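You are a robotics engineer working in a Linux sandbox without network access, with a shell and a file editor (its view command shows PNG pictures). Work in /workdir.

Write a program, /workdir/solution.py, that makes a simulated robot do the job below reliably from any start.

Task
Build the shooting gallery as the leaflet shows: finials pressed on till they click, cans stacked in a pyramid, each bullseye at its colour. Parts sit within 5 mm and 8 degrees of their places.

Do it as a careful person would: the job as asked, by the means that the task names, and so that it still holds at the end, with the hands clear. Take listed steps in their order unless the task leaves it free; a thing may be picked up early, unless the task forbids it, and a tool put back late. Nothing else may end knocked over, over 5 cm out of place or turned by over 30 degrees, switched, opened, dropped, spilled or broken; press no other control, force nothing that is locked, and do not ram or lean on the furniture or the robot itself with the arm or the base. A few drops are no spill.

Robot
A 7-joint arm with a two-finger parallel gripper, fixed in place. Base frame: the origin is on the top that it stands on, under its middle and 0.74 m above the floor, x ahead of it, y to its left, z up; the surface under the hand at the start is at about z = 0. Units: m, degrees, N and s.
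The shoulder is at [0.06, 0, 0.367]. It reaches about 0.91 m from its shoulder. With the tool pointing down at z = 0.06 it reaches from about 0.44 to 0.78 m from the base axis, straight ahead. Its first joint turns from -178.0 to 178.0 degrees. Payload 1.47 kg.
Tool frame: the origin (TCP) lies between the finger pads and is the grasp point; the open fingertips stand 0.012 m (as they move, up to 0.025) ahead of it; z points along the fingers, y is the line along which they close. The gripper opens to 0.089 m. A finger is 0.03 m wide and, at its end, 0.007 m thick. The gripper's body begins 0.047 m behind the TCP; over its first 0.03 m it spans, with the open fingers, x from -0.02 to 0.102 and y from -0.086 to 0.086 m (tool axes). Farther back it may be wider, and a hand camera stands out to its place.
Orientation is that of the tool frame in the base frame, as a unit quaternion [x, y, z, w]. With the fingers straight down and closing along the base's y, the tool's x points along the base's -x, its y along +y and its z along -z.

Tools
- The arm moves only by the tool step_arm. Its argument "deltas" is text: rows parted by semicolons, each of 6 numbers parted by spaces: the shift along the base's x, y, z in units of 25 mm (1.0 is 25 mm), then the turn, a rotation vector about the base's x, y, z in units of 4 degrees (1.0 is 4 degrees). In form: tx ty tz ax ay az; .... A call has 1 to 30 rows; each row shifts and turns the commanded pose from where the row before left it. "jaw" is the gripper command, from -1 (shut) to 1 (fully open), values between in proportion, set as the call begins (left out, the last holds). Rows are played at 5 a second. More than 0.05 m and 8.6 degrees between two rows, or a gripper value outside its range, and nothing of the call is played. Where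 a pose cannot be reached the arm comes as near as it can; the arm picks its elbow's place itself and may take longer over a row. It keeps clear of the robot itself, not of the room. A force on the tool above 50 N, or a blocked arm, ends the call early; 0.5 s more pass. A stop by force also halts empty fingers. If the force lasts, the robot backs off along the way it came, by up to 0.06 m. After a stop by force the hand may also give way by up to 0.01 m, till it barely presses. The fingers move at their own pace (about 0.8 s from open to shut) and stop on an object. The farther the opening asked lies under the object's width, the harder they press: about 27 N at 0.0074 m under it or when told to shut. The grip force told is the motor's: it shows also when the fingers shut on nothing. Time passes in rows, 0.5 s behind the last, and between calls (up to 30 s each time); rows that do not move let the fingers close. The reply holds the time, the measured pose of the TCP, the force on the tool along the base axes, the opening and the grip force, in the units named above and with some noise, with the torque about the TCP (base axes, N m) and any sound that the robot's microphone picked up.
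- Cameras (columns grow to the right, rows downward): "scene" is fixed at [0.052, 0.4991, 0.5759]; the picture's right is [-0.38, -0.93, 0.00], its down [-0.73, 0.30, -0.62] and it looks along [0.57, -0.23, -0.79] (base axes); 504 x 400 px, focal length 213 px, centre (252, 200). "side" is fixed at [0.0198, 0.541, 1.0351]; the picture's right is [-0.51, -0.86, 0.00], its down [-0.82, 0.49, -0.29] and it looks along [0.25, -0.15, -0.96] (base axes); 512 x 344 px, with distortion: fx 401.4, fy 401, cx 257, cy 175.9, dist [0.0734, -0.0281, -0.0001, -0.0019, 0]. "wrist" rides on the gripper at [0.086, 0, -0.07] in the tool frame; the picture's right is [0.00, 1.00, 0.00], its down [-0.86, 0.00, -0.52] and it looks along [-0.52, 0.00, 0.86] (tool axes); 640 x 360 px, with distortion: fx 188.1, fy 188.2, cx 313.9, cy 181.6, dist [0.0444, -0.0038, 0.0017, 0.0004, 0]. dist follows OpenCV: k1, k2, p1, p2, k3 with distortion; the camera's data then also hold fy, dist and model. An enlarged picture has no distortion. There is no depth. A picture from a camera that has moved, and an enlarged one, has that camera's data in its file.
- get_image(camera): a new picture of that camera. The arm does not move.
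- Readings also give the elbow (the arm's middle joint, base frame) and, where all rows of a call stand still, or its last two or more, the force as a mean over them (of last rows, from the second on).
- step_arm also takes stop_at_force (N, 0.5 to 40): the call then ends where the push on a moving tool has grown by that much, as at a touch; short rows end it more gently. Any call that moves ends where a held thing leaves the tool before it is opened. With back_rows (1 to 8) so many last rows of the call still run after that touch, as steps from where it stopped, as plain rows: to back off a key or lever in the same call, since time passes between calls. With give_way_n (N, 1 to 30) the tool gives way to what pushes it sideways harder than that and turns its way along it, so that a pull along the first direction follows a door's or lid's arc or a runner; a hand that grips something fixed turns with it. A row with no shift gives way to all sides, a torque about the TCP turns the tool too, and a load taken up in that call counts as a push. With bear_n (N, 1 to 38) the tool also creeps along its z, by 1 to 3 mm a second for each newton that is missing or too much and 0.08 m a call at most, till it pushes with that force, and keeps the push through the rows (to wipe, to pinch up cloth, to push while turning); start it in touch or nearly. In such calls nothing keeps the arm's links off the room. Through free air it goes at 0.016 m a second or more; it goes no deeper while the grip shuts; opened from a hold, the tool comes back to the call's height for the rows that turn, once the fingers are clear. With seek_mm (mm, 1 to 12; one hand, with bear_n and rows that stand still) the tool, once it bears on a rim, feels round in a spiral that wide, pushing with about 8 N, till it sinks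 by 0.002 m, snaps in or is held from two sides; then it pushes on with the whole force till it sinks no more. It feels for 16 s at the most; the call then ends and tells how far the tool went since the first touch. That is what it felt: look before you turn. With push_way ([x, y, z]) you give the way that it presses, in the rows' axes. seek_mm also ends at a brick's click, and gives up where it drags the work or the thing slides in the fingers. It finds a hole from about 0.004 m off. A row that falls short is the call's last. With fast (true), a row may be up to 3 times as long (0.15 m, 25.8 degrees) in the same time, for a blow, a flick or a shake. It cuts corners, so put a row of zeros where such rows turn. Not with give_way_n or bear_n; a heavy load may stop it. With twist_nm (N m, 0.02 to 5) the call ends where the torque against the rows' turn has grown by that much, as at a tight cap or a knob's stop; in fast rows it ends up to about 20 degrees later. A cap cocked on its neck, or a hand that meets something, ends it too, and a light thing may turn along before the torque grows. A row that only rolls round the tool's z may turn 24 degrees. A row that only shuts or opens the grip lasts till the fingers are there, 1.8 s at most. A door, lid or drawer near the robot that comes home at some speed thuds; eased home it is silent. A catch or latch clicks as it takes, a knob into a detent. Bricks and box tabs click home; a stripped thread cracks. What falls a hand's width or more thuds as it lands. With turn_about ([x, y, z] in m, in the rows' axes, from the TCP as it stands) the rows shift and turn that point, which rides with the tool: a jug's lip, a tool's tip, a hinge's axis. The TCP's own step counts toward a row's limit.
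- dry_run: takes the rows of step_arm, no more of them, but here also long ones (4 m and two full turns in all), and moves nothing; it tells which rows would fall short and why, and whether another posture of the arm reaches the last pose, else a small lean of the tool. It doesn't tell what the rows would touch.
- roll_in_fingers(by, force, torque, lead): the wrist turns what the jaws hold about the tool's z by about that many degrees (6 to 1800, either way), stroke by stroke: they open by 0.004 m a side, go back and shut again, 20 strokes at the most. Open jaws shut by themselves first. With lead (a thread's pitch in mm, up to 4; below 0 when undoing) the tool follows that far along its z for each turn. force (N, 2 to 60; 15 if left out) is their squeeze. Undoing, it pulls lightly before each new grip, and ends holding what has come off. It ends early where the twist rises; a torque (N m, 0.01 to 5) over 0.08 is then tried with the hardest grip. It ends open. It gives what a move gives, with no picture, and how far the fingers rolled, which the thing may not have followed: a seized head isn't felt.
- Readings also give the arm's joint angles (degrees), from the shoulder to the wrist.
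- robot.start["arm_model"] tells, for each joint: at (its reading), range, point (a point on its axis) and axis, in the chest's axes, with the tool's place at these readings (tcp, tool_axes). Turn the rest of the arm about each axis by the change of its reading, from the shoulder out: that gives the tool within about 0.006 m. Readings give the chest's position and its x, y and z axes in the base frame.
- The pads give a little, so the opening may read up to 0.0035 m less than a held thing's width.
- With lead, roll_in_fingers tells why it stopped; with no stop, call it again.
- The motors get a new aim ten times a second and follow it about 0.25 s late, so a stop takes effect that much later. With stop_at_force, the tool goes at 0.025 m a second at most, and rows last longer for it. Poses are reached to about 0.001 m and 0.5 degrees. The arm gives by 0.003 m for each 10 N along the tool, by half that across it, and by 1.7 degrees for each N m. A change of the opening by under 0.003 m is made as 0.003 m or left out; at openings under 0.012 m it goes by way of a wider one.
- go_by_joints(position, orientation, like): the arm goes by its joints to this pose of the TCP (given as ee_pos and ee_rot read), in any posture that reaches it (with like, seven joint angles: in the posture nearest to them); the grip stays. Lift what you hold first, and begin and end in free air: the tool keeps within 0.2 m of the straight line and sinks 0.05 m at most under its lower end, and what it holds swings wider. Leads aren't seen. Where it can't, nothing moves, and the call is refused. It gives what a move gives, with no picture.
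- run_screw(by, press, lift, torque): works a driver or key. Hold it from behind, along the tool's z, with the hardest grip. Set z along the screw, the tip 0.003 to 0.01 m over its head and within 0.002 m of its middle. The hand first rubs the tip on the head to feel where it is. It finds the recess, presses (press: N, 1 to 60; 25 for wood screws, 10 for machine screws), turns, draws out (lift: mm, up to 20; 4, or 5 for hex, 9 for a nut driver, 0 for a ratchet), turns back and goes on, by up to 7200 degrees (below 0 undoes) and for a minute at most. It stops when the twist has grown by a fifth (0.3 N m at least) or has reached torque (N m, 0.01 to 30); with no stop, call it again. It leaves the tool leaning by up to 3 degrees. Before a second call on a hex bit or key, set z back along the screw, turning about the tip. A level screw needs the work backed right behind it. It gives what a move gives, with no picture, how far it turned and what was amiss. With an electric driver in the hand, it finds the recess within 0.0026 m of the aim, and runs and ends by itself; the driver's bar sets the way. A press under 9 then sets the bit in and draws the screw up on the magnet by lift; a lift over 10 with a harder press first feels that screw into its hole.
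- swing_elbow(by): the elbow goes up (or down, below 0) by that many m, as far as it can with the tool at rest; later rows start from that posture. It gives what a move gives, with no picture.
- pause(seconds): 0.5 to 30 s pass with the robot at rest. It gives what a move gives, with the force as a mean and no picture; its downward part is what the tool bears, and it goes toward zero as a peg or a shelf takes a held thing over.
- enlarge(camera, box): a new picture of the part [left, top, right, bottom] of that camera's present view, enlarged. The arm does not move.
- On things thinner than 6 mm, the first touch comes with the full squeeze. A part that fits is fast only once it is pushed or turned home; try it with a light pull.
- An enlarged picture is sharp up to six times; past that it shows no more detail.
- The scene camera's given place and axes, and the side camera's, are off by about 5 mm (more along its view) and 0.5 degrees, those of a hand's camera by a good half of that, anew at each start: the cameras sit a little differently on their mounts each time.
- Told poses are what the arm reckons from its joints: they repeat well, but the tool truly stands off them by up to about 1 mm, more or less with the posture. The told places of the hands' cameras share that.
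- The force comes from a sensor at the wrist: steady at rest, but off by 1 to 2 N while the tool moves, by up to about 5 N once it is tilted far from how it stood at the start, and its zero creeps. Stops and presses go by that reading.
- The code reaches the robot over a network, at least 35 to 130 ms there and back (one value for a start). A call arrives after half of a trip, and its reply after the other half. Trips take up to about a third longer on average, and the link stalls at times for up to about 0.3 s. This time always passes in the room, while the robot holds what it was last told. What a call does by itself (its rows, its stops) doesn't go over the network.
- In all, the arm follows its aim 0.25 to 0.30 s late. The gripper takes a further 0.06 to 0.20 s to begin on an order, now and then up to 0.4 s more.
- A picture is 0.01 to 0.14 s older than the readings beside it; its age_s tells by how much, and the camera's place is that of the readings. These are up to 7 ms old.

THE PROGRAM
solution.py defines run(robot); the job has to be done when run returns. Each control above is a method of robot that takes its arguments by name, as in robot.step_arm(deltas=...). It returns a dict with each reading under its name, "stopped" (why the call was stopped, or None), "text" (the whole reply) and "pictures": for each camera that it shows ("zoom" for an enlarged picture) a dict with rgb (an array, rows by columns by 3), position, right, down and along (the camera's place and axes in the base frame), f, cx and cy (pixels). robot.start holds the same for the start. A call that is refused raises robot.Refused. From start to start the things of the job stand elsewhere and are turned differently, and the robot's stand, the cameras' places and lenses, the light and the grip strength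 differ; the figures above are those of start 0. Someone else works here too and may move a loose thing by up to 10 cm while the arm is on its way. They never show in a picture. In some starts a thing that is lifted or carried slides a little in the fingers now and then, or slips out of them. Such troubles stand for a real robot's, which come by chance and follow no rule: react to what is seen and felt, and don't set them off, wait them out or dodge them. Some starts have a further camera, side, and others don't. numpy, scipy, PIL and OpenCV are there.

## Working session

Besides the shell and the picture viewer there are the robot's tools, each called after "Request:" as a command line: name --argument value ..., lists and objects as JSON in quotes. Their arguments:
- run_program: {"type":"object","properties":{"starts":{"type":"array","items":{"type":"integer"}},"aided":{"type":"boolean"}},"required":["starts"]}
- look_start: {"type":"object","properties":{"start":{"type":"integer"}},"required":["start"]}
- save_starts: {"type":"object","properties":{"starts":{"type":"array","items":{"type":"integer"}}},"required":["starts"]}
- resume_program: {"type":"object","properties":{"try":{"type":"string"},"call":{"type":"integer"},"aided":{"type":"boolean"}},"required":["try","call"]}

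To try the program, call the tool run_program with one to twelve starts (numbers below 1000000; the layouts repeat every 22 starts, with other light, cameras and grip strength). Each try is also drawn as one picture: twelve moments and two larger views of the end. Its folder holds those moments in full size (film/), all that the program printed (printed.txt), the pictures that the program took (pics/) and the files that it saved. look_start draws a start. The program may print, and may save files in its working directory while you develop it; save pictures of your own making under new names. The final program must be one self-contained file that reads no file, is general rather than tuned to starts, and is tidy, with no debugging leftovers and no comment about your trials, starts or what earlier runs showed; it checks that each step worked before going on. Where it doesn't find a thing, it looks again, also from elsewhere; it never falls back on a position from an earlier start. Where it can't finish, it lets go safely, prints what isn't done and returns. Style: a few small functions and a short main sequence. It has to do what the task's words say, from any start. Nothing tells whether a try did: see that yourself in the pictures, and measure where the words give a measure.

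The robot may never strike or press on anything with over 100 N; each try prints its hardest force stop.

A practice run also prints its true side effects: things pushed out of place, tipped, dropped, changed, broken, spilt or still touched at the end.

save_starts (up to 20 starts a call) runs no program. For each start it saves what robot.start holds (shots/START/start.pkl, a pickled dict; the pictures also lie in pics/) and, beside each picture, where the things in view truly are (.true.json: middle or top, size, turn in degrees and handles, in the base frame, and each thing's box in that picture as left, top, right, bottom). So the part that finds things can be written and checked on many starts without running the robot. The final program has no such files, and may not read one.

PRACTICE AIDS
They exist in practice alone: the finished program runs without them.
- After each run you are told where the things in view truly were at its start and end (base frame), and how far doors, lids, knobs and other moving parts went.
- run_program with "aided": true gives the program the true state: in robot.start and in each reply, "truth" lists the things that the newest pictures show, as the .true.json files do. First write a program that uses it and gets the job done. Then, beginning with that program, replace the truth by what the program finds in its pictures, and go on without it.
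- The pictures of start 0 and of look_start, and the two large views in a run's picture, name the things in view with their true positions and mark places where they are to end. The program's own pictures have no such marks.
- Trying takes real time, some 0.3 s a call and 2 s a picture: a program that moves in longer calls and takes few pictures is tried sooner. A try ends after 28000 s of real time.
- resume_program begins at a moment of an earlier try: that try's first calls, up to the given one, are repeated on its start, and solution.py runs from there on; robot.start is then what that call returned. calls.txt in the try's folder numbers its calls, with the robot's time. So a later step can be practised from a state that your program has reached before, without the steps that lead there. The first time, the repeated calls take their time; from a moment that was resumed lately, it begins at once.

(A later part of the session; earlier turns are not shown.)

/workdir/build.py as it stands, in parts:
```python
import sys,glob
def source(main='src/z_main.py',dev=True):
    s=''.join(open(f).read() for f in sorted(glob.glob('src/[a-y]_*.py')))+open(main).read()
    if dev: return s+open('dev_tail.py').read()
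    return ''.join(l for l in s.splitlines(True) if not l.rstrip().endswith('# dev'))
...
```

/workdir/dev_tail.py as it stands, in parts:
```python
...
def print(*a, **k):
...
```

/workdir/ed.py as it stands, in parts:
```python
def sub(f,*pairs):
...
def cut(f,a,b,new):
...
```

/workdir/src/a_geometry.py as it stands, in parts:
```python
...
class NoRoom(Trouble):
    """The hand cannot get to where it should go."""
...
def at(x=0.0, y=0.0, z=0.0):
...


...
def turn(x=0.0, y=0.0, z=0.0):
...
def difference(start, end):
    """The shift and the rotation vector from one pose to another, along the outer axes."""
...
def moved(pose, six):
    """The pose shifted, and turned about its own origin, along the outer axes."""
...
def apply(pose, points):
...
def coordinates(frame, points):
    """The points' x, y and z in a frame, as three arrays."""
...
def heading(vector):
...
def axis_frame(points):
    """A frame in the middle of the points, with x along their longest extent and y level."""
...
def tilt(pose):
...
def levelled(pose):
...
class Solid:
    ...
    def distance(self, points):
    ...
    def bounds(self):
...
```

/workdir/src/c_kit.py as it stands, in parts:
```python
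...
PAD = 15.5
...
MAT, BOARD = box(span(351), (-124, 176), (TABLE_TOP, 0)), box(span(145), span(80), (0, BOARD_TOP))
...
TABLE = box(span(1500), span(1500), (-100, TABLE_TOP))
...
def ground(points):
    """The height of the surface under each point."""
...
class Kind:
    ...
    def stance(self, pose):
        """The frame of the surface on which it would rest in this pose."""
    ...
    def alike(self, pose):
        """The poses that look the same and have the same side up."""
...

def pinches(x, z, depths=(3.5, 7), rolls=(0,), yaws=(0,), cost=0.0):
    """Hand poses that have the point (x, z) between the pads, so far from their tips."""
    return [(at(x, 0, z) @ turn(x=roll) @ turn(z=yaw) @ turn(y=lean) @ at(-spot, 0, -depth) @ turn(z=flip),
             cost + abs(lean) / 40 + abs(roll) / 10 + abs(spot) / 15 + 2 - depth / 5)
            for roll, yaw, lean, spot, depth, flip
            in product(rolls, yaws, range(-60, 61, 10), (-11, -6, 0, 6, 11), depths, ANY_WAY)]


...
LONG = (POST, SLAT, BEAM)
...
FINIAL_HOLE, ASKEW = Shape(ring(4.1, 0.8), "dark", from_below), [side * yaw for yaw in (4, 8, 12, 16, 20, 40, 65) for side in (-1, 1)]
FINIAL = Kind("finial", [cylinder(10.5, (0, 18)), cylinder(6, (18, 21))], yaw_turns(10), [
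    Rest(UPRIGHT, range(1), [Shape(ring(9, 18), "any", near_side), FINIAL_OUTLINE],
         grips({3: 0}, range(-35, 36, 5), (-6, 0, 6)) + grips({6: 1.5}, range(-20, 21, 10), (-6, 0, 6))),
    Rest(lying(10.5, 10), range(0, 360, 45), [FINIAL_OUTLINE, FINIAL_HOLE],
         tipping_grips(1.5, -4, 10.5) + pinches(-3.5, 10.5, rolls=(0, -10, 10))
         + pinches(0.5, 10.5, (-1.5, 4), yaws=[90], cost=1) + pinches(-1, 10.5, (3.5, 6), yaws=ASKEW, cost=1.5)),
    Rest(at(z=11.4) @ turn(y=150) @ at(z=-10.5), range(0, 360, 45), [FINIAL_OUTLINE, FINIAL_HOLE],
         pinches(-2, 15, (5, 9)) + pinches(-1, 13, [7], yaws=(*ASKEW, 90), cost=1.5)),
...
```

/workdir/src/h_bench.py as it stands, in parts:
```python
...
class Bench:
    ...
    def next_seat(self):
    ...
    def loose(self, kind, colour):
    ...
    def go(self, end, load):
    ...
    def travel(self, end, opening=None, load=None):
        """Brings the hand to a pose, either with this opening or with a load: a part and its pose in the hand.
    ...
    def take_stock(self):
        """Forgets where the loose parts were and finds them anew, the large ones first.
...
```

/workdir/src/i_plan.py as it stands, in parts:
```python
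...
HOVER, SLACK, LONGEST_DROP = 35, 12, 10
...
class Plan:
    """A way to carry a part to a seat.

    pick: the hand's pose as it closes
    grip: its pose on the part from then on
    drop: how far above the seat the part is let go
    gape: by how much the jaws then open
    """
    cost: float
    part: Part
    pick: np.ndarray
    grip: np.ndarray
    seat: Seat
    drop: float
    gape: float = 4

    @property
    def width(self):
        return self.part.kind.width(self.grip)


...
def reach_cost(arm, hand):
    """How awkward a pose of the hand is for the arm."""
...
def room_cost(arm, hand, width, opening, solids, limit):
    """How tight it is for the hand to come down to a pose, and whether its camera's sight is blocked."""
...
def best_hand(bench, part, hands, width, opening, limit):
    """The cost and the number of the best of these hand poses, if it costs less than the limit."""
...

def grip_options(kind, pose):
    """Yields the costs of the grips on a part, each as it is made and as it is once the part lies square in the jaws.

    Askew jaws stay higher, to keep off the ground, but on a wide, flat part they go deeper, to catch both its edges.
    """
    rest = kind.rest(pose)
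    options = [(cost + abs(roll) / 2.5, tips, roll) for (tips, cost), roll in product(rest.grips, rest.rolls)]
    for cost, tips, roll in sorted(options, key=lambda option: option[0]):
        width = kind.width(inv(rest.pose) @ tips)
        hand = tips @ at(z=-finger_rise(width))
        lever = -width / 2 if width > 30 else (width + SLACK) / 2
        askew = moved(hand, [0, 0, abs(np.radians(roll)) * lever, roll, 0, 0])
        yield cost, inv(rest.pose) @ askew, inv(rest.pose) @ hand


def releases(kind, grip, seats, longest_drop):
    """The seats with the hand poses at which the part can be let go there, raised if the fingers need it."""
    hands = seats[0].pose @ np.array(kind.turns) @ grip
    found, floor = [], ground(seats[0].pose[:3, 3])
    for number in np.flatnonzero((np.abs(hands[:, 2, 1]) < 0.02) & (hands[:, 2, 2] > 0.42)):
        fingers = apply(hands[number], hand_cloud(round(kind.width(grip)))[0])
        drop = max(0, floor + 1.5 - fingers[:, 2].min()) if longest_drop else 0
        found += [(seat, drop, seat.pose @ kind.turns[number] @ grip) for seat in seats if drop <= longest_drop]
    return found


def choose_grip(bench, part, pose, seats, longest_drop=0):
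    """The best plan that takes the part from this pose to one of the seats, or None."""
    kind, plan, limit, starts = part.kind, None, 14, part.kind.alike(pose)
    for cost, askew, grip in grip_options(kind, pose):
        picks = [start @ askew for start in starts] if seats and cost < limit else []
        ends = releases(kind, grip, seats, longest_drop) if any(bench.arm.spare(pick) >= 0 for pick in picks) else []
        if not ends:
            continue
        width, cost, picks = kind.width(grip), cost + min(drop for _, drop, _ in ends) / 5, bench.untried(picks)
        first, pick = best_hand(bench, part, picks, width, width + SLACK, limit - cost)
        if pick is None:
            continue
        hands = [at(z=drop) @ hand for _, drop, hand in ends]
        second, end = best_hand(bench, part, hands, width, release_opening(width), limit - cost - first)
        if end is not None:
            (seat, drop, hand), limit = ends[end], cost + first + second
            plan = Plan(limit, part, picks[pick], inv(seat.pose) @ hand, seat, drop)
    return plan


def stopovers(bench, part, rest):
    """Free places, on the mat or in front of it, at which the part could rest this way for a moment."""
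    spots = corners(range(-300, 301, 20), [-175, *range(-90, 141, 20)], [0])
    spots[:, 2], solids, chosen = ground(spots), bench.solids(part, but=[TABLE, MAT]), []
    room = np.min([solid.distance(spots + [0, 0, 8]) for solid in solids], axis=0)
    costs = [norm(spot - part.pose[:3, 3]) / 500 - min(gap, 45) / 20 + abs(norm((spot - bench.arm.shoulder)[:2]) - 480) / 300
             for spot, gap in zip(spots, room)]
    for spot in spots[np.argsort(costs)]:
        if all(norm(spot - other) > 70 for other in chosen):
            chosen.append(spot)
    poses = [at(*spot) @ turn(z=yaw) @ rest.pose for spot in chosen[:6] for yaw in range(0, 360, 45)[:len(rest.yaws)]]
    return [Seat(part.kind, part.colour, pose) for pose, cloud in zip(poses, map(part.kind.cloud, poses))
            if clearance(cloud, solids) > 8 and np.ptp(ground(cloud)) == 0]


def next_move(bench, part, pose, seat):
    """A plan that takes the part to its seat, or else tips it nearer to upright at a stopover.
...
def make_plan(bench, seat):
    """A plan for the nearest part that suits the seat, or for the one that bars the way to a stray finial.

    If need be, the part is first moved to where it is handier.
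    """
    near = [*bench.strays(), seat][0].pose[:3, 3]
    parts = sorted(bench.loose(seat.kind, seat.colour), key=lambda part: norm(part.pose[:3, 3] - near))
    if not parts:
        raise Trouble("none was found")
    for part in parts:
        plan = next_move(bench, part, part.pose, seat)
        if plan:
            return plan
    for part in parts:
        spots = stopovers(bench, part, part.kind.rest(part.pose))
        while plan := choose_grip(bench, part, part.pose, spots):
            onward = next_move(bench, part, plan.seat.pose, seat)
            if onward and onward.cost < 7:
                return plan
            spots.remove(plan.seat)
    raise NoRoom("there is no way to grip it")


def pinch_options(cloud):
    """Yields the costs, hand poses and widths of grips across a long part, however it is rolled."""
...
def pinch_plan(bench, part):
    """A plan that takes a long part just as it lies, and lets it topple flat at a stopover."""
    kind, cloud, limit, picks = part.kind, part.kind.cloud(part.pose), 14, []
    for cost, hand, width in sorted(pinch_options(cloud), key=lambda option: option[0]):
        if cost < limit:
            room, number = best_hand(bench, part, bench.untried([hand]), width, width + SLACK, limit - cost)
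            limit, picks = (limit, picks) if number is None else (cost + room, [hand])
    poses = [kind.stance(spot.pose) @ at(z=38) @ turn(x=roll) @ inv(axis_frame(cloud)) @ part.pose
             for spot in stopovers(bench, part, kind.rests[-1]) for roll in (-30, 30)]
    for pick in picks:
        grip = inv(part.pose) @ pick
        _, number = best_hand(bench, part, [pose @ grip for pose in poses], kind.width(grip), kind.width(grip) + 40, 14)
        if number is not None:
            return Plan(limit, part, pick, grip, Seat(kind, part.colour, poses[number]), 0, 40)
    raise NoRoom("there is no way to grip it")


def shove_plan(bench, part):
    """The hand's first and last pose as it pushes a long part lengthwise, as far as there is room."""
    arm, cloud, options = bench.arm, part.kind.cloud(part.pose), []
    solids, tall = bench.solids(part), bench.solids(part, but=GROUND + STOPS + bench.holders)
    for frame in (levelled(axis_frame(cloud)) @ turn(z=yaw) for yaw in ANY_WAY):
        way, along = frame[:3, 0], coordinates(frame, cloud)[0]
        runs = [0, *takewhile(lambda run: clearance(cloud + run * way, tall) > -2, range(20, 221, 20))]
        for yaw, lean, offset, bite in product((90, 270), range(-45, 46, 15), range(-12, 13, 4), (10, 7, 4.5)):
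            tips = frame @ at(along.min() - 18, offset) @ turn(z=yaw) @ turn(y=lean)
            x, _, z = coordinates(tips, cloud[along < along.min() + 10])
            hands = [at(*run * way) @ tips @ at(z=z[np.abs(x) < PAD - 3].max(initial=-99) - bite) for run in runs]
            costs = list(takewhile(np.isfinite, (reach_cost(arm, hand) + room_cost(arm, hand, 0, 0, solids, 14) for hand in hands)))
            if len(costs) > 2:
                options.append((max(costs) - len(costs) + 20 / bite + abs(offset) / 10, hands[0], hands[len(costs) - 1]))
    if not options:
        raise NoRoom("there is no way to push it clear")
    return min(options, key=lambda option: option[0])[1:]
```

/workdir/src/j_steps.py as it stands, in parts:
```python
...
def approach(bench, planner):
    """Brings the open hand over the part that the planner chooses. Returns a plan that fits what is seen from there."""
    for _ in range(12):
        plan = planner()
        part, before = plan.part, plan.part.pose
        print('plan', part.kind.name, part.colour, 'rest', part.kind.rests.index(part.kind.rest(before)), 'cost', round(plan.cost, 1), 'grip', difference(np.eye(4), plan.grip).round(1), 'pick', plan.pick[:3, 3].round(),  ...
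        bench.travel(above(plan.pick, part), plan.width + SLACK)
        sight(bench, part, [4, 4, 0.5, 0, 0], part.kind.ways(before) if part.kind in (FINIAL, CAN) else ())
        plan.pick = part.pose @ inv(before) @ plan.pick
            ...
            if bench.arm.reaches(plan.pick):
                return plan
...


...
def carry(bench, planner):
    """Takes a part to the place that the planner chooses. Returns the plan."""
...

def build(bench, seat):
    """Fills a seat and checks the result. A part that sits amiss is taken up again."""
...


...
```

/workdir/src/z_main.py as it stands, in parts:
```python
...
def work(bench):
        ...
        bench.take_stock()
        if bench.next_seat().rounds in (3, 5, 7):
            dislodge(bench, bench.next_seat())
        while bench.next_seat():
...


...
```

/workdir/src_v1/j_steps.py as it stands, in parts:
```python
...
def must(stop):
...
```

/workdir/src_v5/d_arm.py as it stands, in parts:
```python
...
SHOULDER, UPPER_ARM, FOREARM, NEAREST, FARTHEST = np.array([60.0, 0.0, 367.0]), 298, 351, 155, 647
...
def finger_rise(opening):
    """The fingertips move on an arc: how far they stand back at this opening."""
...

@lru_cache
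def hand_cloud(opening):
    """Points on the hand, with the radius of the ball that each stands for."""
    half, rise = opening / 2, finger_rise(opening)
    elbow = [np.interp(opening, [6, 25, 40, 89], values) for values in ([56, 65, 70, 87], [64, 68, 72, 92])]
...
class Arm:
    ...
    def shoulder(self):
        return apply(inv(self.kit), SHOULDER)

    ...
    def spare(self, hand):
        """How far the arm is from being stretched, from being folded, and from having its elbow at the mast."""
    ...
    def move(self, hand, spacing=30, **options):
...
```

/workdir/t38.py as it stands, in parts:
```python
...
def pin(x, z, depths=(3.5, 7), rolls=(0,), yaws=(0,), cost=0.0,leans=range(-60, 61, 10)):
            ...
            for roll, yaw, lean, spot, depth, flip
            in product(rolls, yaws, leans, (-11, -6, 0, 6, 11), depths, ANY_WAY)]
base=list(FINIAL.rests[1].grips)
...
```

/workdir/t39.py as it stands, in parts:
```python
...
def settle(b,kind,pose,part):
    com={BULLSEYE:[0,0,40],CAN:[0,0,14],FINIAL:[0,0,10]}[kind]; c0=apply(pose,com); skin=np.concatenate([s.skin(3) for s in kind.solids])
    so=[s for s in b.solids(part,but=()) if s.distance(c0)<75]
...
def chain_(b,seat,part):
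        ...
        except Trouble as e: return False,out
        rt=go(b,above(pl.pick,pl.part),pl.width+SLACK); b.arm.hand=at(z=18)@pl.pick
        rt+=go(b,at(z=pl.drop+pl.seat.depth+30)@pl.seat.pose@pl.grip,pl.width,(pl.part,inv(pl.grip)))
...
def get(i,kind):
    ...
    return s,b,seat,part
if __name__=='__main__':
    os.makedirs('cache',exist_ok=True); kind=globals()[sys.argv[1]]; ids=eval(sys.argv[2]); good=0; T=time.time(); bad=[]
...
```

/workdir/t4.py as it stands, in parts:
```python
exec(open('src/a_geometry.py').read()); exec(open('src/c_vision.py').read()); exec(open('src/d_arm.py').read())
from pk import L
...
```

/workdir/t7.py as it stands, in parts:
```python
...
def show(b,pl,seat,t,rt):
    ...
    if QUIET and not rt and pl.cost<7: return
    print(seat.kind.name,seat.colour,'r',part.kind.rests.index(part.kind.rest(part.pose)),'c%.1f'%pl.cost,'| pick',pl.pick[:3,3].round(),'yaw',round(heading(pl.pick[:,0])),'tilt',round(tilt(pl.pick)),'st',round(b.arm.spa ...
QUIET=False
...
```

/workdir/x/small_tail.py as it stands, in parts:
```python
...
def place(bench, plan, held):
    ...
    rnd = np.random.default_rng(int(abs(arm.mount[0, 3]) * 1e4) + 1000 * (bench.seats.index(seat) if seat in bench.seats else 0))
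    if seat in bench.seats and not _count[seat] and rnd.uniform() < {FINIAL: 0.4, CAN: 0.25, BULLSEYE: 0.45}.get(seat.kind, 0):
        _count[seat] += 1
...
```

```bash
cd /workdir && python3 - <<'E'
from ed import *
cut('i_plan.py','def grip_options','def releases','''def grip_options(kind, pose):
    """Yields the grips on a part: cost, slack, the pose as it is made, and the pose once the part lies square in the jaws.

    Askew jaws stay higher, to keep off the ground, but on a wide, flat part they go deeper, to catch both its edges.
    """
    rest = kind.rest(pose)
    options = [(cost + abs(roll) / 2.5 + (SLACK - slack) / 2.5, slack, tips, roll)
               for (tips, cost), roll, slack in product(rest.grips, rest.rolls, (SLACK, SLACK / 2))]
    for cost, slack, tips, roll in sorted(options, key=lambda option: option[0]):
        width = kind.width(inv(rest.pose) @ tips)
        hand = tips @ at(z=-finger_rise(width))
        lever = -width / 2 if width > 30 else (width + slack) / 2
        askew = moved(hand, [0, 0, abs(np.radians(roll)) * lever, roll, 0, 0])
        yield cost, slack, inv(rest.pose) @ askew, inv(rest.pose) @ hand


''')
sub('i_plan.py','''    for cost, askew, grip in grip_options(kind, pose):
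        picks = [start @ askew for start in starts] if seats and cost < limit else []
''','''    for cost, slack, askew, grip in grip_options(kind, pose):
        if cost >= limit or not seats:
            break
        picks = [start @ askew for start in starts]
''','width, width + SLACK, limit - cost)\n        if pick','width, width + slack, limit - cost)\n        if pick',
'inv(seat.pose) @ hand, seat, drop)','inv(seat.pose) @ hand, seat, drop, slack)',
'''    pick: the hand's pose as it closes
    grip: its pose on the part from then on
    drop: how far above the seat the part is let go
    gape: by how much the jaws then open
''','''    pick:  the hand's pose as it closes
    grip:  its pose on the part from then on
    drop:  how far above the seat the part is let go
    slack: how much wider than the part the jaws are before the pick
    gape:  how much wider they open at the seat
''','''    gape: float = 4
''','''    slack: float = SLACK
    gape: float = 4
''','poses[number]), 0, 40)','poses[number]), 0, gape=40)')
sub('j_steps.py','plan.width + SLACK)','plan.width + plan.slack)')
sub('c_kit.py','pinches(-1, 10.5, (3.5, 6), yaws=ASKEW, cost=1.5)),','pinches(-1, 10.5, (3.5, 6), yaws=ASKEW, cost=1.5)\n         + pinches(-1, 10.5, [1], yaws=range(-20, 21, 2), cost=2.5, leans=(-60, -55, -50, 50, 55, 60))),',
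'yaws=(0,), cost=0.0):','yaws=(0,), cost=0.0, leans=range(-60, 61, 10)):','product(rolls, yaws, range(-60, 61, 10), (-11','product(rolls, yaws, leans, (-11')
E
sed -i 's/pl.width+SLACK/pl.width+pl.slack/g' t7.py t39.py t18.py; sed -i 's/g(pl.pick,w+SLACK)/g(pl.pick,w+pl.slack)/' t7.py
sed -i '/^FINIAL.rests/d;/^dv.SLACK/d' t38.py
export OMP_NUM_THREADS=1 OPENBLAS_NUM_THREADS=1; (timeout 560 python3 t38.py > v/b1.txt 2>&1 &) ; timeout 560 python3 t39.py BULLSEYE '[2, 3, 4, 5, 17, 21, 24, 26,31, 32, 35, 37, 38, 40, 41, 44, 46, 48, 52, 54, 55, 57]' -v | tail -40;  cat v/b1.txt
```

```text
2 s16 seat15 r1 [-174.  -27.   -0.] yaw 97 tilt 0 False 
3 s16 seat14 r1 [-240.  -74.   -0.] yaw 161 tilt 0 False 
4 s14 seat17 r1 [-223.  -58.    8.] yaw 177 tilt 25 False 
5 s13 seat17 r1 [ 65. -45.  18.] yaw 147 tilt 0 False 
17 s14 seat17 r1 [-206.  -88.    7.] yaw 171 tilt 20 False 
21 s6 seat17 r1 [-46. -30.  29.] yaw 174 tilt 33 False 
24 s7 seat15 r1 [-164.    0.    8.] yaw -83 tilt 24 False 
26 s17 seat15 r1 [-164.   52.    8.] yaw -116 tilt 23 False 
31 s10 seat17 r1 [-192.  -83.    8.] yaw 25 tilt 23 False 
32 s17 seat14 r1 [-172.  -40.   -0.] yaw -9 tilt 0 False 
35 s2 seat15 r1 [-106.   10.   18.] yaw 178 tilt 0 False 
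37 s3 seat16 r1 [-77. -17.  18.] yaw -19 tilt 0 False 
38 s4 seat15 r1 [-166.   28.   -0.] yaw -64 tilt 0 False 
40 s11 seat16 r1 [-209.    1.   -0.] yaw -179 tilt 0 False 
41 s13 seat17 r1 [-39. -85.  13.] yaw -39 tilt 41 False 
44 s13 seat14 r1 [-242.  -41.   -0.] yaw 114 tilt 0 False 
46 s10 seat17 r1 [-209.  -48.    9.] yaw -168 tilt 26 False 
48 s2 seat15 r1 [-89.   4.  18.] yaw -122 tilt 0 False 
52 s19 seat16 r1 [-92. -19.  18.] yaw 143 tilt 0 True  c8.8>r1 c6.8
54 s6 seat14 r1 [-165.  -29.   -0.] yaw -90 tilt 0 False 
55 s19 seat17 r1 [ 85. -26.  18.] yaw -106 tilt 0 False 
57 s1 seat16 r1 [-108.   19.   18.] yaw 168 tilt 0 False 
1 of 22 [2, 3, 4, 5, 17, 21, 24, 26, 31, 32, 35, 37, 38, 40, 41, 44, 46, 48, 54, 55, 57] 493s
base [4, 4, 4, 4, 4] 3.8s
```

```bash
cd /workdir && cat > t40.py <<'E'
from t39 import *
def bestpick(b,part):
    kind,pose=part.kind,part.pose; best=(30,None)
    for cost,slack,askew,grip in grip_options(kind,pose):
        if cost>=best[0]: break
        w=kind.width(grip); hs=[st@askew for st in kind.alike(pose)]
        c,n=best_hand(b,part,hs,w,w+slack,best[0]-cost)
        if n is not None: best=(cost+c,'grip %.1f slack %d w %.0f tilt %.0f'%(cost,slack,w,tilt(hs[n])))
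    return best
if __name__=='__main__':
  kind=globals()[sys.argv[1]]
  for i in eval(sys.argv[2]):
    s,b,seat,part=get(i,kind); t=time.time(); print(i,s,b.seats.index(seat),bestpick(b,part),'%.0fs'%(time.time()-t),end=' ')
    sp=stopovers(b,part,kind.rest(part.pose)); on=[next_move(b,part,x.pose,seat) for x in sp[:8]]
    print(len(sp),[round(float(o.cost),1) if o else None for o in on],flush=True)
E
export OMP_NUM_THREADS=1 OPENBLAS_NUM_THREADS=1; (timeout 560 python3 t40.py BULLSEYE '[2, 3, 4, 5, 17, 21, 24, 26,31,32]' > v/b1.txt 2>&1 &) ; timeout 560 python3 t40.py BULLSEYE '[35, 37, 38, 40, 41, 44, 46, 48, 54, 55, 57]';  cat v/b1.txt
```

```text
35 2 15 (30, None) 4s 38 [6.0, None, None, None, None, None, None, None]
37 3 16 (30, None) 3s 42 [8.6, 6.4, 5.2, 5.8, 4.7, 4.6, 4.7, 8.7]
38 4 15 (30, None) 3s 38 [6.9, 5.5, 3.5, 4.2, 3.0, 2.9, 3.0, 6.9]
40 11 16 (30, None) 3s 42 [7.4, 6.2, 4.7, 5.1, 3.1, 3.5, None, 7.8]
41 13 17 (np.float64(2.0750635384362197), 'grip 2.0 slack 12 w 40 tilt 21') 0s 42 [11.5, 8.9, 7.6, 7.5, 7.5, 7.6, 7.7, 11.5]
44 13 14 (30, None) 3s 38 [7.5, 5.6, 4.9, 4.2, 3.5, 3.4, 3.5, 7.5]
46 10 17 (np.float64(2.6534741760618714), 'grip 2.0 slack 12 w 40 tilt 26') 0s 38 [11.5, 8.9, 7.6, 7.5, 7.5, 7.6, 7.7, 11.5]
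48 2 15 (30, None) 4s 33 [6.0, None, None, None, None, None, None, None]
54 6 14 (30, None) 3s 38 [6.7, 4.9, 3.7, 4.4, 2.9, 2.7, 2.8, 6.8]
55 19 17 (30, None) 3s 35 [None, None, None, None, None, None, None, None]
57 1 16 (30, None) 3s 42 [None, None, None, None, None, 7.5, 5.9, 4.0]
2 16 15 (30, None) 3s 37 [None, 5.0, None, None, None, None, None, None]
3 16 14 (30, None) 3s 37 [None, None, None, None, None, None, None, None]
4 14 17 (np.float64(0.12820844791123398), 'grip 0.0 slack 12 w 40 tilt 25') 0s 38 [11.5, 8.9, 7.6, 7.5, 7.5, 7.6, 7.7, 11.5]
5 13 17 (np.float64(2.876537031563494), 'grip 0.0 slack 12 w 40 tilt 0') 0s 39 [None, None, None, None, None, 11.5, 8.9, 7.6]
17 14 17 (np.float64(3.1285936741957423), 'grip 2.0 slack 12 w 40 tilt 30') 0s 38 [11.5, 8.9, 7.6, 7.5, 7.5, 7.6, 7.7, 11.5]
21 6 17 (30, None) 3s 42 [9.7, 7.2, 6.2, 5.7, 5.7, 5.7, 5.8, 9.7]
24 7 15 (30, None) 3s 38 [6.3, 5.1, 3.3, 4.7, 2.6, 2.4, 2.4, 6.3]
26 17 15 (np.float64(12.15499257599446), 'grip 8.5 slack 6 w 14 tilt 36') 3s 37 [3.5, None, None, None, None, None, None, None]
31 10 17 (np.float64(2.971767329285395), 'grip 2.4 slack 12 w 40 tilt 20') 0s 38 [11.5, 8.9, 7.6, 7.5, 7.5, 7.6, 7.7, 11.5]
32 17 14 (30, None) 3s 38 [6.0, 5.1, 2.8, 3.6, 2.2, 2.1, 2.2, 6.1]
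```

```bash
cd /workdir && grep -A30 -E "\] shove" runs/02[345]_*/log.txt | grep -E "shove|find (slat|post|beam)|!" | cut -c1-190 | head -20; grep -E "plan bullseye.*rest 1" runs/0[12]*/log.txt | cut -c1-170 | head -5; sed -n '/^def axis_frame/,/^def /p;/^def levelled/,/^def /p;/^def clearance/,/^def /p' src/a_geometry.py
```

```text
runs/024_start1/log.txt:[386] shove [-205.71  103.33   25.13] [-26.54  86.07  25.13] 84.49897600682172 0.0
runs/024_start1/log.txt-[429] find beam red 0.88 rest 0 [336.  26.  -0.  -0.   0.  90.]  rivals 0
runs/024_start1/log.txt-[429] find slat blue 0.88 rest 0 [  0. 162.  -1.   0.   0.  -0.]  rivals 0
runs/024_start1/log.txt-[429] find slat green 0.83 rest 0 [  4. 122.  -1.   0.  -0.  -0.]  rivals 0
runs/024_start1/log.txt-[429] find slat teal 0.74 rest 0 [-334.   24.    1.   -0.   -0.   90.]  rivals 0
runs/024_start1/log.txt-[463] find beam red 0.88 rest 0 [336.  26.  -0.  -0.   0.  90.]  rivals 0
runs/024_start1/log.txt:[650] shove [-154.92   95.19   27.52] [44.71 82.91 27.52] 86.48179631529652 0.0
runs/024_start1/log.txt-[693] find beam red 0.87 rest 0 [336.  26.  -0.  -0.   0.  90.]  rivals 0
runs/024_start1/log.txt-[693] find slat blue 0.88 rest 0 [  1. 162.  -1.   0.   0.  -0.]  rivals 0
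runs/024_start1/log.txt-[693] find slat green 0.84 rest 0 [  4. 122.  -1.   0.   0.  -0.]  rivals 0
runs/024_start1/log.txt-[693] find slat teal 0.73 rest 0 [-335.   24.    1.    0.   -0.   90.]  rivals 0
runs/024_start1/log.txt:[913] shove [-155.02   94.98   27.65] [44.66 83.64 27.65] 86.74911556196275 0.0
runs/024_start1/log.txt-[956] find beam red 0.88 rest 0 [336.  26.  -0.  -0.   0.  90.]  rivals 0
runs/024_start1/log.txt-[956] find slat blue 0.91 rest 0 [  0. 162.  -1.   0.   0.  -0.]  rivals 0
runs/024_start1/log.txt-[956] find slat green 0.86 rest 0 [  4. 122.  -1.   0.   0.  -0.]  rivals 0
runs/024_start1/log.txt-[956] find slat teal 0.75 rest 0 [-335.   24.    1.   -0.   -0.   90.]  rivals 0
runs/024_start1/log.txt-[990] find beam red 0.88 rest 0 [336.  26.  -0.  -0.   0.  90.]  rivals 0
runs/024_start12/log.txt:[461] shove [-40.22 114.63  26.09] [-239.07   93.23   26.09] 96.14114822819626 15.000000000000018
runs/024_start12/log.txt-[508] find beam red 0.89 rest 0 [336.  24.  -0.   0.  -0.  90.]  rivals 0
runs/024_start12/log.txt-[508] find slat blue 0.88 rest 0 [  1. 162.   0.   0.   0.  -0.]  rivals 0
def axis_frame(points):
    """A frame in the middle of the points, with x along their longest extent and y level."""
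    way = np.linalg.svd(points - points.mean(0), full_matrices=False)[2][0]
    return at(*points.mean(0)) @ turn(z=heading(way)) @ turn(y=-np.degrees(np.arcsin(way[2])))


def tilt(pose):
def levelled(pose):
    return at(*pose[:3, 3]) @ turn(z=heading(pose[:, 0]))


def wrap(angle):
def clearance(points, solids, radii=0.0):
    """The least gap between the points, or balls round them, and the solids; 30 mm counts as plenty."""
    lows, highs = np.array([solid.bounds for solid in solids]).transpose(1, 0, 2)
    apart = np.maximum(lows - (points.T + radii).max(1), (points.T - radii).min(1) - highs).max(1)
    gap = 30
    for number in np.argsort(apart):
        if apart[number] < gap:
            gap = min(gap, (solids[number].distance(points) - radii).min())
    return gap


def span(half, middle=0.0):
```

```bash
cd /workdir && python3 - <<'E'
from ed import *
cut('i_plan.py','def shove_plan',None,'''def drag_shifts(bench, cloud):
    """Straight ways on which a part could slide, those that end with the most room round it first."""
    frame, costs = levelled(axis_frame(cloud)), {}
    walls = [solid for solid in bench.solids(but=()) if solid.bounds[1][2] > cloud[:, 2].min() + 3]
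    for yaw in range(0, 360, 15):
        for run in range(15, 240, 15):
            end = frame @ turn(z=yaw) @ at(run)
            shift = end[:3, 3] - frame[:3, 3]
            gaps = np.min([solid.distance(cloud[::3] + shift) for solid in walls], axis=0)
            if gaps.min() < -2.5 or ground(end[:3, 3]) < ground(frame[:3, 3]) or abs(end[1, 3]) > 300:
                break
            costs[tuple(shift)] = run / 25 - gaps.clip(0, 45).mean() - min(bench.arm.spare(end), 40) / 5
    return spaced(np.array(sorted(costs, key=costs.get)), 25)


def drag_plan(bench, part):
    """The hand's first and last pose as its shut fingertips drag a part to where it can be gripped."""
    kind, cloud, rest, hands = part.kind, part.kind.cloud(part.pose), part.kind.rest(part.pose), []
    along = coordinates(levelled(axis_frame(cloud)), cloud)[0]
    for strip in filter(len, (cloud[np.abs(along - offset) < 5] for offset in range(-90, 91, 45))):
        top = at(*strip[strip[:, 2] > strip[:, 2].max() - 5].mean(0))
        hands += [top @ turn(z=yaw) @ turn(y=lean) @ at(-PAD * np.sign(lean))
                  for yaw in range(0, 360, 30) for lean in (0, -15, 15, -35, 35, -55, 55)]
    solids, spots, ways = bench.solids(part), stopovers(bench, part, rest), []

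    def cost(hand):
        return reach_cost(bench.arm, hand) + room_cost(bench.arm, hand, 0, 0, solids, 14) + tilt(hand) / 20

    hands = list(takewhile(lambda hand: cost(hand) < 14, sorted(hands, key=cost)))[:30]
    for shift in drag_shifts(bench, part)[:12]:
        steps = [at(*step) for step in np.linspace(0 * shift, shift, 7)[1:]]
        hand = next((hand for hand in hands if all(cost(step @ hand) < 14 for step in steps)), None)
        if hand is not None:
            ways.append((hand, at(*shift) @ hand))
            end = at(*shift) @ levelled(kind.stance(part.pose))
            end[2, 3] = ground(end[:3, 3])
            if choose_grip(bench, part, end @ rest.pose, spots):
                return ways[-1]
    if not ways:
        raise NoRoom("there is no way to drag it clear")
    return ways[0]

''')
sub('i_plan.py','''def drag_shifts(bench, cloud):''','def drag_shifts(bench, part):',
'''    frame, costs = levelled(axis_frame(cloud)), {}
    walls = [solid for solid in bench.solids(but=())''','''    cloud, costs = part.kind.cloud(part.pose), {}
    frame = levelled(axis_frame(cloud))
    walls = [solid for solid in bench.solids(part, but=())''',
'''def stopovers(''','''def spaced(points, gap):
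    """The points without those that lie near an earlier one."""
    chosen = []
    for point in points:
        if all(norm(point - other) > gap for other in chosen):
            chosen.append(point)
    return chosen


def stopovers(''',
'''    spots[:, 2], solids, chosen = ground(spots), bench.solids(part, but=[TABLE, MAT]), []
''','''    spots[:, 2], solids = ground(spots), bench.solids(part, but=[TABLE, MAT])
''','''    for spot in spots[np.argsort(costs)]:
        if all(norm(spot - other) > 70 for other in chosen):
            chosen.append(spot)
    poses = [at(*spot) @ turn(z=yaw) @ rest.pose for spot in chosen[:6] for yaw in range(0, 360, 45)[:len(rest.yaws)]]
''','''    poses = [at(*spot) @ turn(z=yaw) @ rest.pose
             for spot in spaced(spots[np.argsort(costs)], 70)[:6] for yaw in range(0, 360, 45)[:len(rest.yaws)]]
''',
'''        spots = stopovers(bench, part, part.kind.rest(part.pose))
        while plan := choose_grip(bench, part, part.pose, spots):
            onward = next_move(bench, part, plan.seat.pose, seat)
            if onward and onward.cost < 7:
                return plan
            spots.remove(plan.seat)
    raise''','''        spots, limit = stopovers(bench, part, part.kind.rest(part.pose)), 6
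        while plan := choose_grip(bench, part, part.pose, spots):
            onward, limit = next_move(bench, part, plan.seat.pose, seat), limit + 0.25
            if onward and onward.cost < limit:
                return plan
            spots.remove(plan.seat)
    raise''')
cut('j_steps.py','def shove','def build','''def drag(bench, part):
    """Bears on a part with the shut fingertips and draws it away."""
    arm, (first, last) = bench.arm, drag_plan(bench, part)
    print('drag', first[:3, 3], last[:3, 3], round(heading(first[:, 0])), round(tilt(first)))  # dev
    bench.travel(at(z=HOVER) @ first, 1)
    if arm.move(at(z=-8) @ first, 3, stop_at_force=4):
        print('touched', difference(first, arm.hand), arm.reading['wrist_force'])  # dev
        arm.move(at(*last[:3, 3] - first[:3, 3]) @ arm.hand, 2.5, bear_n=6, push_way=[0, 0, -1])
        print('dragged', difference(last, arm.hand), arm.reading['wrist_force'])  # dev
    must(arm.move(at(z=HOVER) @ arm.hand, 10))


def dislodge(bench, seat):
    """Takes or drags the seat's part out of a place where no usual grip works, and finds it anew."""
    for part in bench.loose(seat.kind, seat.colour)[:1]:
        fallen = part.kind in LONG and tilt(part.pose) > 5
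        with suppress(NoRoom):
            if not (fallen and seat.rounds in (3, 5, 7)) and make_plan(bench, seat):
                return
        try:
            carry(bench, lambda: pinch_plan(bench, part))
        except NoRoom:
            drag(bench, part)
        bench.take_stock()


''')
sub('i_plan.py','''    for cost, hand, width in sorted(pinch_options(cloud), key=lambda option: option[0]):''','''    for cost, hand, width in sorted(pinch_options(cloud), key=lambda option: option[0]) if kind in LONG else ():''')
sub('z_main.py','''        if bench.next_seat().rounds in (3, 5, 7):
''','''        if bench.next_seat().rounds > 1:
''')
E
cat > t41.py <<'E'
from t39 import *
kind=globals()[sys.argv[1]]; good=0; ids=eval(sys.argv[2])
for i in ids:
    s,b,seat,part=get(i,kind); t=time.time(); print(i,s,b.seats.index(seat),kind.rests.index(kind.rest(part.pose)),kind.stance(part.pose)[:3,3].round(),end=' '); ok=False
    for k in range(3):
        ok,out=chain_(b,seat,part)
        if ok: print(out,end=' '); break
        try: a,z=drag_plan(b,part)
        except Trouble as e: print(e,end=' '); break
        print('drag',(z-a)[:2,3].round(),'tilt',round(tilt(a)),go(b,at(z=35)@a,1),end=' '); end=at(*(z-a)[:3,3])@levelled(kind.stance(part.pose)); end[2,3]=ground(end[:3,3]); part.pose=end@kind.rest(part.pose).pose; b.arm.hand=at(z=35)@z
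    good+=ok; print(ok,'%.0fs'%(time.time()-t),flush=True)
print(good,'of',len(ids))
E
export OMP_NUM_THREADS=1 OPENBLAS_NUM_THREADS=1; (timeout 560 python3 t41.py BULLSEYE '[2, 3, 4, 5, 17, 21, 24, 26,31,32]' > v/b1.txt 2>&1 &) ; timeout 560 python3 t41.py BULLSEYE '[35, 37, 38, 40, 41, 44, 46, 48, 54, 55, 57]';  cat v/b1.txt
```

```text
35 2 15 1 [-106.   10.   18.] drag [-11. -10.] tilt 35   c6.6>r1 c5.2 True 16s
37 3 16 1 [-77. -17.  18.] drag [-60.   4.] tilt 15   c2.8>r1 c7.0 True 13s
38 4 15 1 [-166.   28.   -0.] drag [-3. 15.] tilt 35  drag [-29.  34.] tilt 35   c3.7>r1 c5.7 True 19s
40 11 16 1 [-209.    1.   -0.] drag [-26. -15.] tilt 0   c0.8>r1 c6.0 True 6s
41 13 17 1 [-39. -85.  13.]  c2.4>r1 c7.6 True 15s
44 13 14 1 [-242.  -41.   -0.] drag [ 12. -74.] tilt 15   c0.1>r1 c3.4 True 7s
46 10 17 1 [-209.  -48.    9.]  c2.9>r1 c7.7 True 8s
48 2 15 1 [-89.   4.  18.] drag [-53. -28.] tilt 35   c8.7 True 7s
54 6 14 1 [-165.  -29.   -0.] drag [-72.  20.] tilt 0   c4.2 True 6s
55 19 17 1 [ 85. -26.  18.] drag [ 26. -16.] tilt 15  drag [ -0. -15.] tilt 0  drag [15. -0.] tilt 0  False 118s
57 1 16 1 [-108.   19.   18.] drag [ -6. -29.] tilt 35  route(0/-20,255,-2.89,-2.9)  c6.7>r1 c3.7 True 15s
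10 of 11
2 16 15 1 [-174.  -27.   -0.] drag [-69.  29.] tilt 15   c1.7>r1 c4.6 True 7s
3 16 14 1 [-240.  -74.   -0.] there is no way to drag it clear False 5s
4 14 17 1 [-223.  -58.    8.]  c0.2>r1 c7.6 True 6s
5 13 17 1 [ 65. -45.  18.]  c3.0>r1 c7.7 True 16s
17 14 17 1 [-206.  -88.    7.]  c3.3>r1 c7.6 True 9s
21 6 17 1 [-46. -30.  29.] there is no way to drag it clear False 5s
24 7 15 1 [-164.    0.    8.] drag [-36. -27.] tilt 35   c0.2>r1 c6.3 True 7s
26 17 15 1 [-164.   52.    8.] there is no way to drag it clear False 5s
31 10 17 1 [-192.  -83.    8.]  c3.1>r1 c7.6 True 10s
32 17 14 1 [-172.  -40.   -0.] drag [-55.  24.] tilt 15   c4.7>r1 c6.0 True 8s
7 of 10
```

```bash
cd /workdir && export OMP_NUM_THREADS=1 OPENBLAS_NUM_THREADS=1; sed -i 's/skin=np.concatenate(\[s.skin(3) for s in kind.solids\])/skin=np.concatenate([s.skin(3 if kind is BULLSEYE else 4) for s in kind.solids])/' t39.py; (timeout 1500 python3 t41.py CAN 'range(50)' > v/can.txt 2>&1 &) ; timeout 570 python3 t41.py FINIAL 'range(50)' > v/fin.txt 2>&1; grep -E "drag|False|of|route" v/fin.txt; wc -l v/fin.txt v/can.txt; grep -E "drag|False|of|route" v/can.txt
```

```text
   8 v/fin.txt
  51 v/can.txt
  59 total
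12 12 9 0 [22. 28. 18.] there is no way to drag it clear False 6s
22 15 10 1 [159. -26.  -0.] drag [53. 53.] tilt 0   c7.4 True 10s
48 2 10 1 [90. 30. 18.] there is no way to drag it clear False 8s
48 of 50
```

```bash
cd /workdir && cat v/fin.txt; awk '{print $NF}' v/can.txt | sort -n | tail -3; export OMP_NUM_THREADS=1 OPENBLAS_NUM_THREADS=1; timeout 100 python3 -X faulthandler -c "
import faulthandler; faulthandler.dump_traceback_later(60)
from t39 import *
t=time.time(); s,b,seat,part=get(8,FINIAL); print(s,part.pose[:3,3],time.time()-t,flush=True); print(chain_(b,seat,part))" 2>&1 | tail -12
```

```text
0 17 7 1 [-166.   96.   -0.]  c3.5>r1 c3.8>r0 c1.0 True 90s
1 9 7 3 [137.   2.  18.]  c2.3>r1 c7.2>r0 c0.8 True 10s
2 16 6 3 [167.  -8.  -0.]  c4.0>r1 c10.9 True 9s
3 16 6 1 [225.  71.  -0.]  c1.8>r1 c5.7>r0 c0.9 True 96s
4 14 7 1 [  5. 103.  -0.]  c2.7>r1 c9.1 True 118s
5 13 7 3 [88. 90. -0.]  c4.2>r2 c1.8>r1 c7.3>r0 c0.9 True 23s
6 8 7 1 [-254.   82.   -0.]  c1.0>r1 c4.2>r0 c0.8 True 46s
7 18 7 1 [113.  18.  18.]  c7.6>r1 c3.9>r0 c0.9 True 169s
11s
22s
50
14 [174.45 130.9   10.29] 0.005005359649658203
(True, ' c3.1>r1 c3.9>r0 c0.8')
```

```bash
cd /workdir && python3 - <<'E'
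from ed import *
sub('i_plan.py','''def grip_options(kind, pose):
    """Yields the grips on a part: cost, slack, the pose as it is made, and the pose once the part lies square in the jaws.
''','''@lru_cache
def grip_options(kind, rest):
    """The grips on a part: cost, slack, the pose as it is made, and the pose once the part lies square in the jaws.
''','''    rest = kind.rest(pose)
    options = [(cost + abs(roll) / 2.5 + (SLACK - slack) / 2.5, slack, tips, roll)
               for (tips, cost), roll, slack in product(rest.grips, rest.rolls, (SLACK, SLACK / 2))]
    for cost, slack, tips, roll in sorted(options, key=lambda option: option[0]):
        width = kind.width(inv(rest.pose) @ tips)
        hand = tips @ at(z=-finger_rise(width))
        lever = -width / 2 if width > 30 else (width + slack) / 2
        askew = moved(hand, [0, 0, abs(np.radians(roll)) * lever, roll, 0, 0])
        yield cost, slack, inv(rest.pose) @ askew, inv(rest.pose) @ hand
''','''    options = []
    for (tips, cost), roll, slack in product(rest.grips, rest.rolls, (SLACK, SLACK / 2)):
        width = kind.width(inv(rest.pose) @ tips)
        hand = tips @ at(z=-finger_rise(width))
        lever = -width / 2 if width > 30 else (width + slack) / 2
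        askew = moved(hand, [0, 0, abs(np.radians(roll)) * lever, roll, 0, 0])
        options.append((cost + (abs(roll) + SLACK - slack) / 2.5, slack, inv(rest.pose) @ askew, inv(rest.pose) @ hand))
    return sorted(options, key=lambda option: option[0])
''','in grip_options(kind, pose):','in grip_options(kind, kind.rest(pose)):')
E
sed -i 's/grip_options(kind,pose)/grip_options(kind,kind.rest(pose))/' t40.py t35.py
export OMP_NUM_THREADS=1 OPENBLAS_NUM_THREADS=1; python3 -c "
from t39 import *
import cProfile,pstats
s,b,seat,part=get(0,FINIAL); print(len(FINIAL.rests[1].grips))
cProfile.run('print(chain_(b,seat,part))','v/prof'); pstats.Stats('v/prof').sort_stats('cumtime').print_stats(22)" 2>&1 | cut -c1-130 | tail -32
```

```text
Mon Dec 28 04:40:03 2026    v/prof

         86378606 function calls (86082525 primitive calls) in 109.271 seconds

   Ordered by: cumulative time
   List reduced from 213 to 22 due to restriction <22>

   ncalls  tottime  percall  cumtime  percall filename:lineno(function)
        1    0.000    0.000  109.272  109.272 {built-in method builtins.exec}
        1    0.000    0.000  109.271  109.271 <string>:1(<module>)
        1    0.000    0.000  109.271  109.271 /workdir/t39.py:26(chain_)
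        3    0.001    0.000  109.039   36.346 <string>:1480(make_plan)
       27    1.384    0.051  108.744    4.028 <string>:1414(choose_grip)
       12    0.001    0.000   81.054    6.754 <string>:1458(next_move)
    22902    0.144    0.000   56.437    0.002 <string>:1377(best_hand)
   325021    1.124    0.000   40.533    0.000 <string>:739(spare)
   378708    6.623    0.000   30.633    0.000 <string>:729(joints)
622046/441008    0.441    0.000   28.824    0.000 {built-in method builtins.min}
184274/69239    0.160    0.000   27.385    0.000 {built-in method builtins.sorted}
    32238    0.619    0.000   27.306    0.001 <string>:1363(room_cost)
    85131    0.070    0.000   27.291    0.000 <string>:1380(<genexpr>)
    62229    0.399    0.000   27.221    0.000 <string>:1354(reach_cost)
   200209    0.105    0.000   25.025    0.000 {built-in method builtins.any}
   400457    0.199    0.000   24.987    0.000 <string>:1421(<genexpr>)
   185969    6.437    0.000   23.772    0.000 <string>:1403(releases)
  1595730    1.521    0.000   23.339    0.000 <string>:725(shoulder)
   117624    3.363    0.000   19.918    0.000 <string>:151(clearance)
   186687    0.323    0.000   16.613    0.000 <string>:1356(<genexpr>)
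  2820855   11.919    0.000   12.631    0.000 <string>:64(apply)
```

```bash
cd /workdir && python3 - <<'E'
from ed import *
sub('d_arm.py','return apply(inv(self.kit), SHOULDER)','return (SHOULDER - self.kit[:3, 3]) @ self.kit[:3, :3]')
sub('i_plan.py','part.kind.rest(part.pose)), 6\n','part.kind.rest(part.pose)), 7\n')
E
export OMP_NUM_THREADS=1 OPENBLAS_NUM_THREADS=1; (timeout 1100 python3 t41.py FINIAL 'range(8,30)' > v/fin1.txt 2>&1 &) ; timeout 1100 python3 t41.py FINIAL 'range(30,52)' > v/fin.txt 2>&1; cat v/fin1.txt v/fin.txt | cut -c1-150
```

```text
8 14 6 1 [174. 141.  -0.]  c3.1>r1 c7.3>r0 c0.9 True 23s
9 8 7 3 [-248.  117.   -0.]  c4.5>r1 c0.8>r1 c4.2>r0 c0.8 True 11s
10 15 7 0 [-256.  107.   -0.]  c1.1 True 1s
11 2 6 3 [289.  26.  -0.]  c1.6>r2 c2.5>r1 c13.1 True 12s
12 12 6 1 [-94.  91.  -0.] drag [-53.  53.] tilt 35  route(0/-20,255,-1.59,-1.6)  c0.9>r1 c7.2>r0 c0.9 True 31s
13 17 7 1 [168.  57.  -0.]  c5.0>r1 c9.2 True 70s
14 3 7 0 [-205.  -31.   -0.]  c1.0 True 1s
15 18 7 3 [45. 26. 18.]  c9.6>r2 c2.1>r1 c7.1>r0 c0.9 True 22s
16 10 7 1 [-63. 123.  -0.]  c4.8>r1 c7.3>r0 c0.9 True 77s
17 14 7 1 [-340.  185.  -11.]  c4.5>r1 c4.4>r0 c0.9 True 9s
18 17 6 1 [-23.  27.  18.] there is no way to drag it clear False 12s
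19 11 6 0 [-107.   29.   18.]  c2.4 True 3s
20 17 6 1 [144. 102.  -0.] drag [180.  -1.] tilt 35   c0.8>r1 c3.7>r0 c0.8 True 44s
30 2 6 0 [67. 73. 18.]  c1.9 True 7s
31 10 7 1 [-235.   61.   -0.]  c3.4>r1 c3.9>r0 c0.9 True 16s
32 17 6 1 [28. 98. -0.] drag [-2. 45.] tilt 35   c0.7>r1 c7.3>r0 c0.8 True 31s
33 17 6 1 [54. 77. 17.]  c4.1>r1 c9.2 True 66s
34 1 6 1 [-21.  73.  18.] there is no way to drag it clear False 15s
35 2 6 0 [-155.   73.   12.]  c1.1 True 1s
36 7 6 3 [-167.   61.   -0.]  c8.8>r1 c7.3>r0 c1.0 True 10s
37 3 7 3 [-33.  93.  -0.] drag [53. 53.] tilt 35  route(0/-20,255,-0.56,-0.6)  c2.3>r1 c13.1 True 27s
38 4 6 0 [232.  99.  -0.]  c5.2 True 3s
39 19 7 1 [-239.  110.   -0.]  c4.7>r0 c0.9 True 4s
40 11 7 0 [  6. 102.  -0.]  c1.6 True 1s
41 13 7 1 [76. 90. -0.] there is no way to drag it clear False 12s
42 1 7 1 [-70. 119.  -0.]  c5.1>r1 c5.3>r0 c1.0 True 102s
43 10 7 3 [-282.   64.   -0.]  c3.8>r1 c9.8>r0 c0.9 True 7s
44 13 6 3 [210. 138.  12.]  c3.1>r1 c7.3>r0 c0.9 True 7s
45 18 7 1 [-47. 109.  -0.]  c3.3>r1 c8.7>r0 c0.9 True 56s
46 10 7 3 [-270.  129.   -0.]  c2.3>r1 c12.1 True 5s
47 1 7 0 [ -7. -30.  18.]  c1.3 True 2s
48 2 6 3 [ 24. 127.  -0.]  c2.3>r1 c9.8>r0 c0.8 True 7s
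49 0 6 1 [27. 13. 35.]  c10.9 True 4s
50 15 7 1 [140.   0.  17.]  c11.2 True 4s
51 7 7 3 [-168.  140.   -0.]  c2.6>r1 c13.2 True 5s
20 of 22
```

```bash
cd /workdir && pkill -f t41.py; sed -i 's/{FINIAL: 0.4, CAN: 0.25, BULLSEYE: 0.45}/{FINIAL: 0.25, CAN: 0.1, BULLSEYE: 0.75}/' x/small_tail.py && cat src/z_main.py x/small_tail.py > x/small.py && python3 build.py x/small.py
```

```text
1901 lines
```

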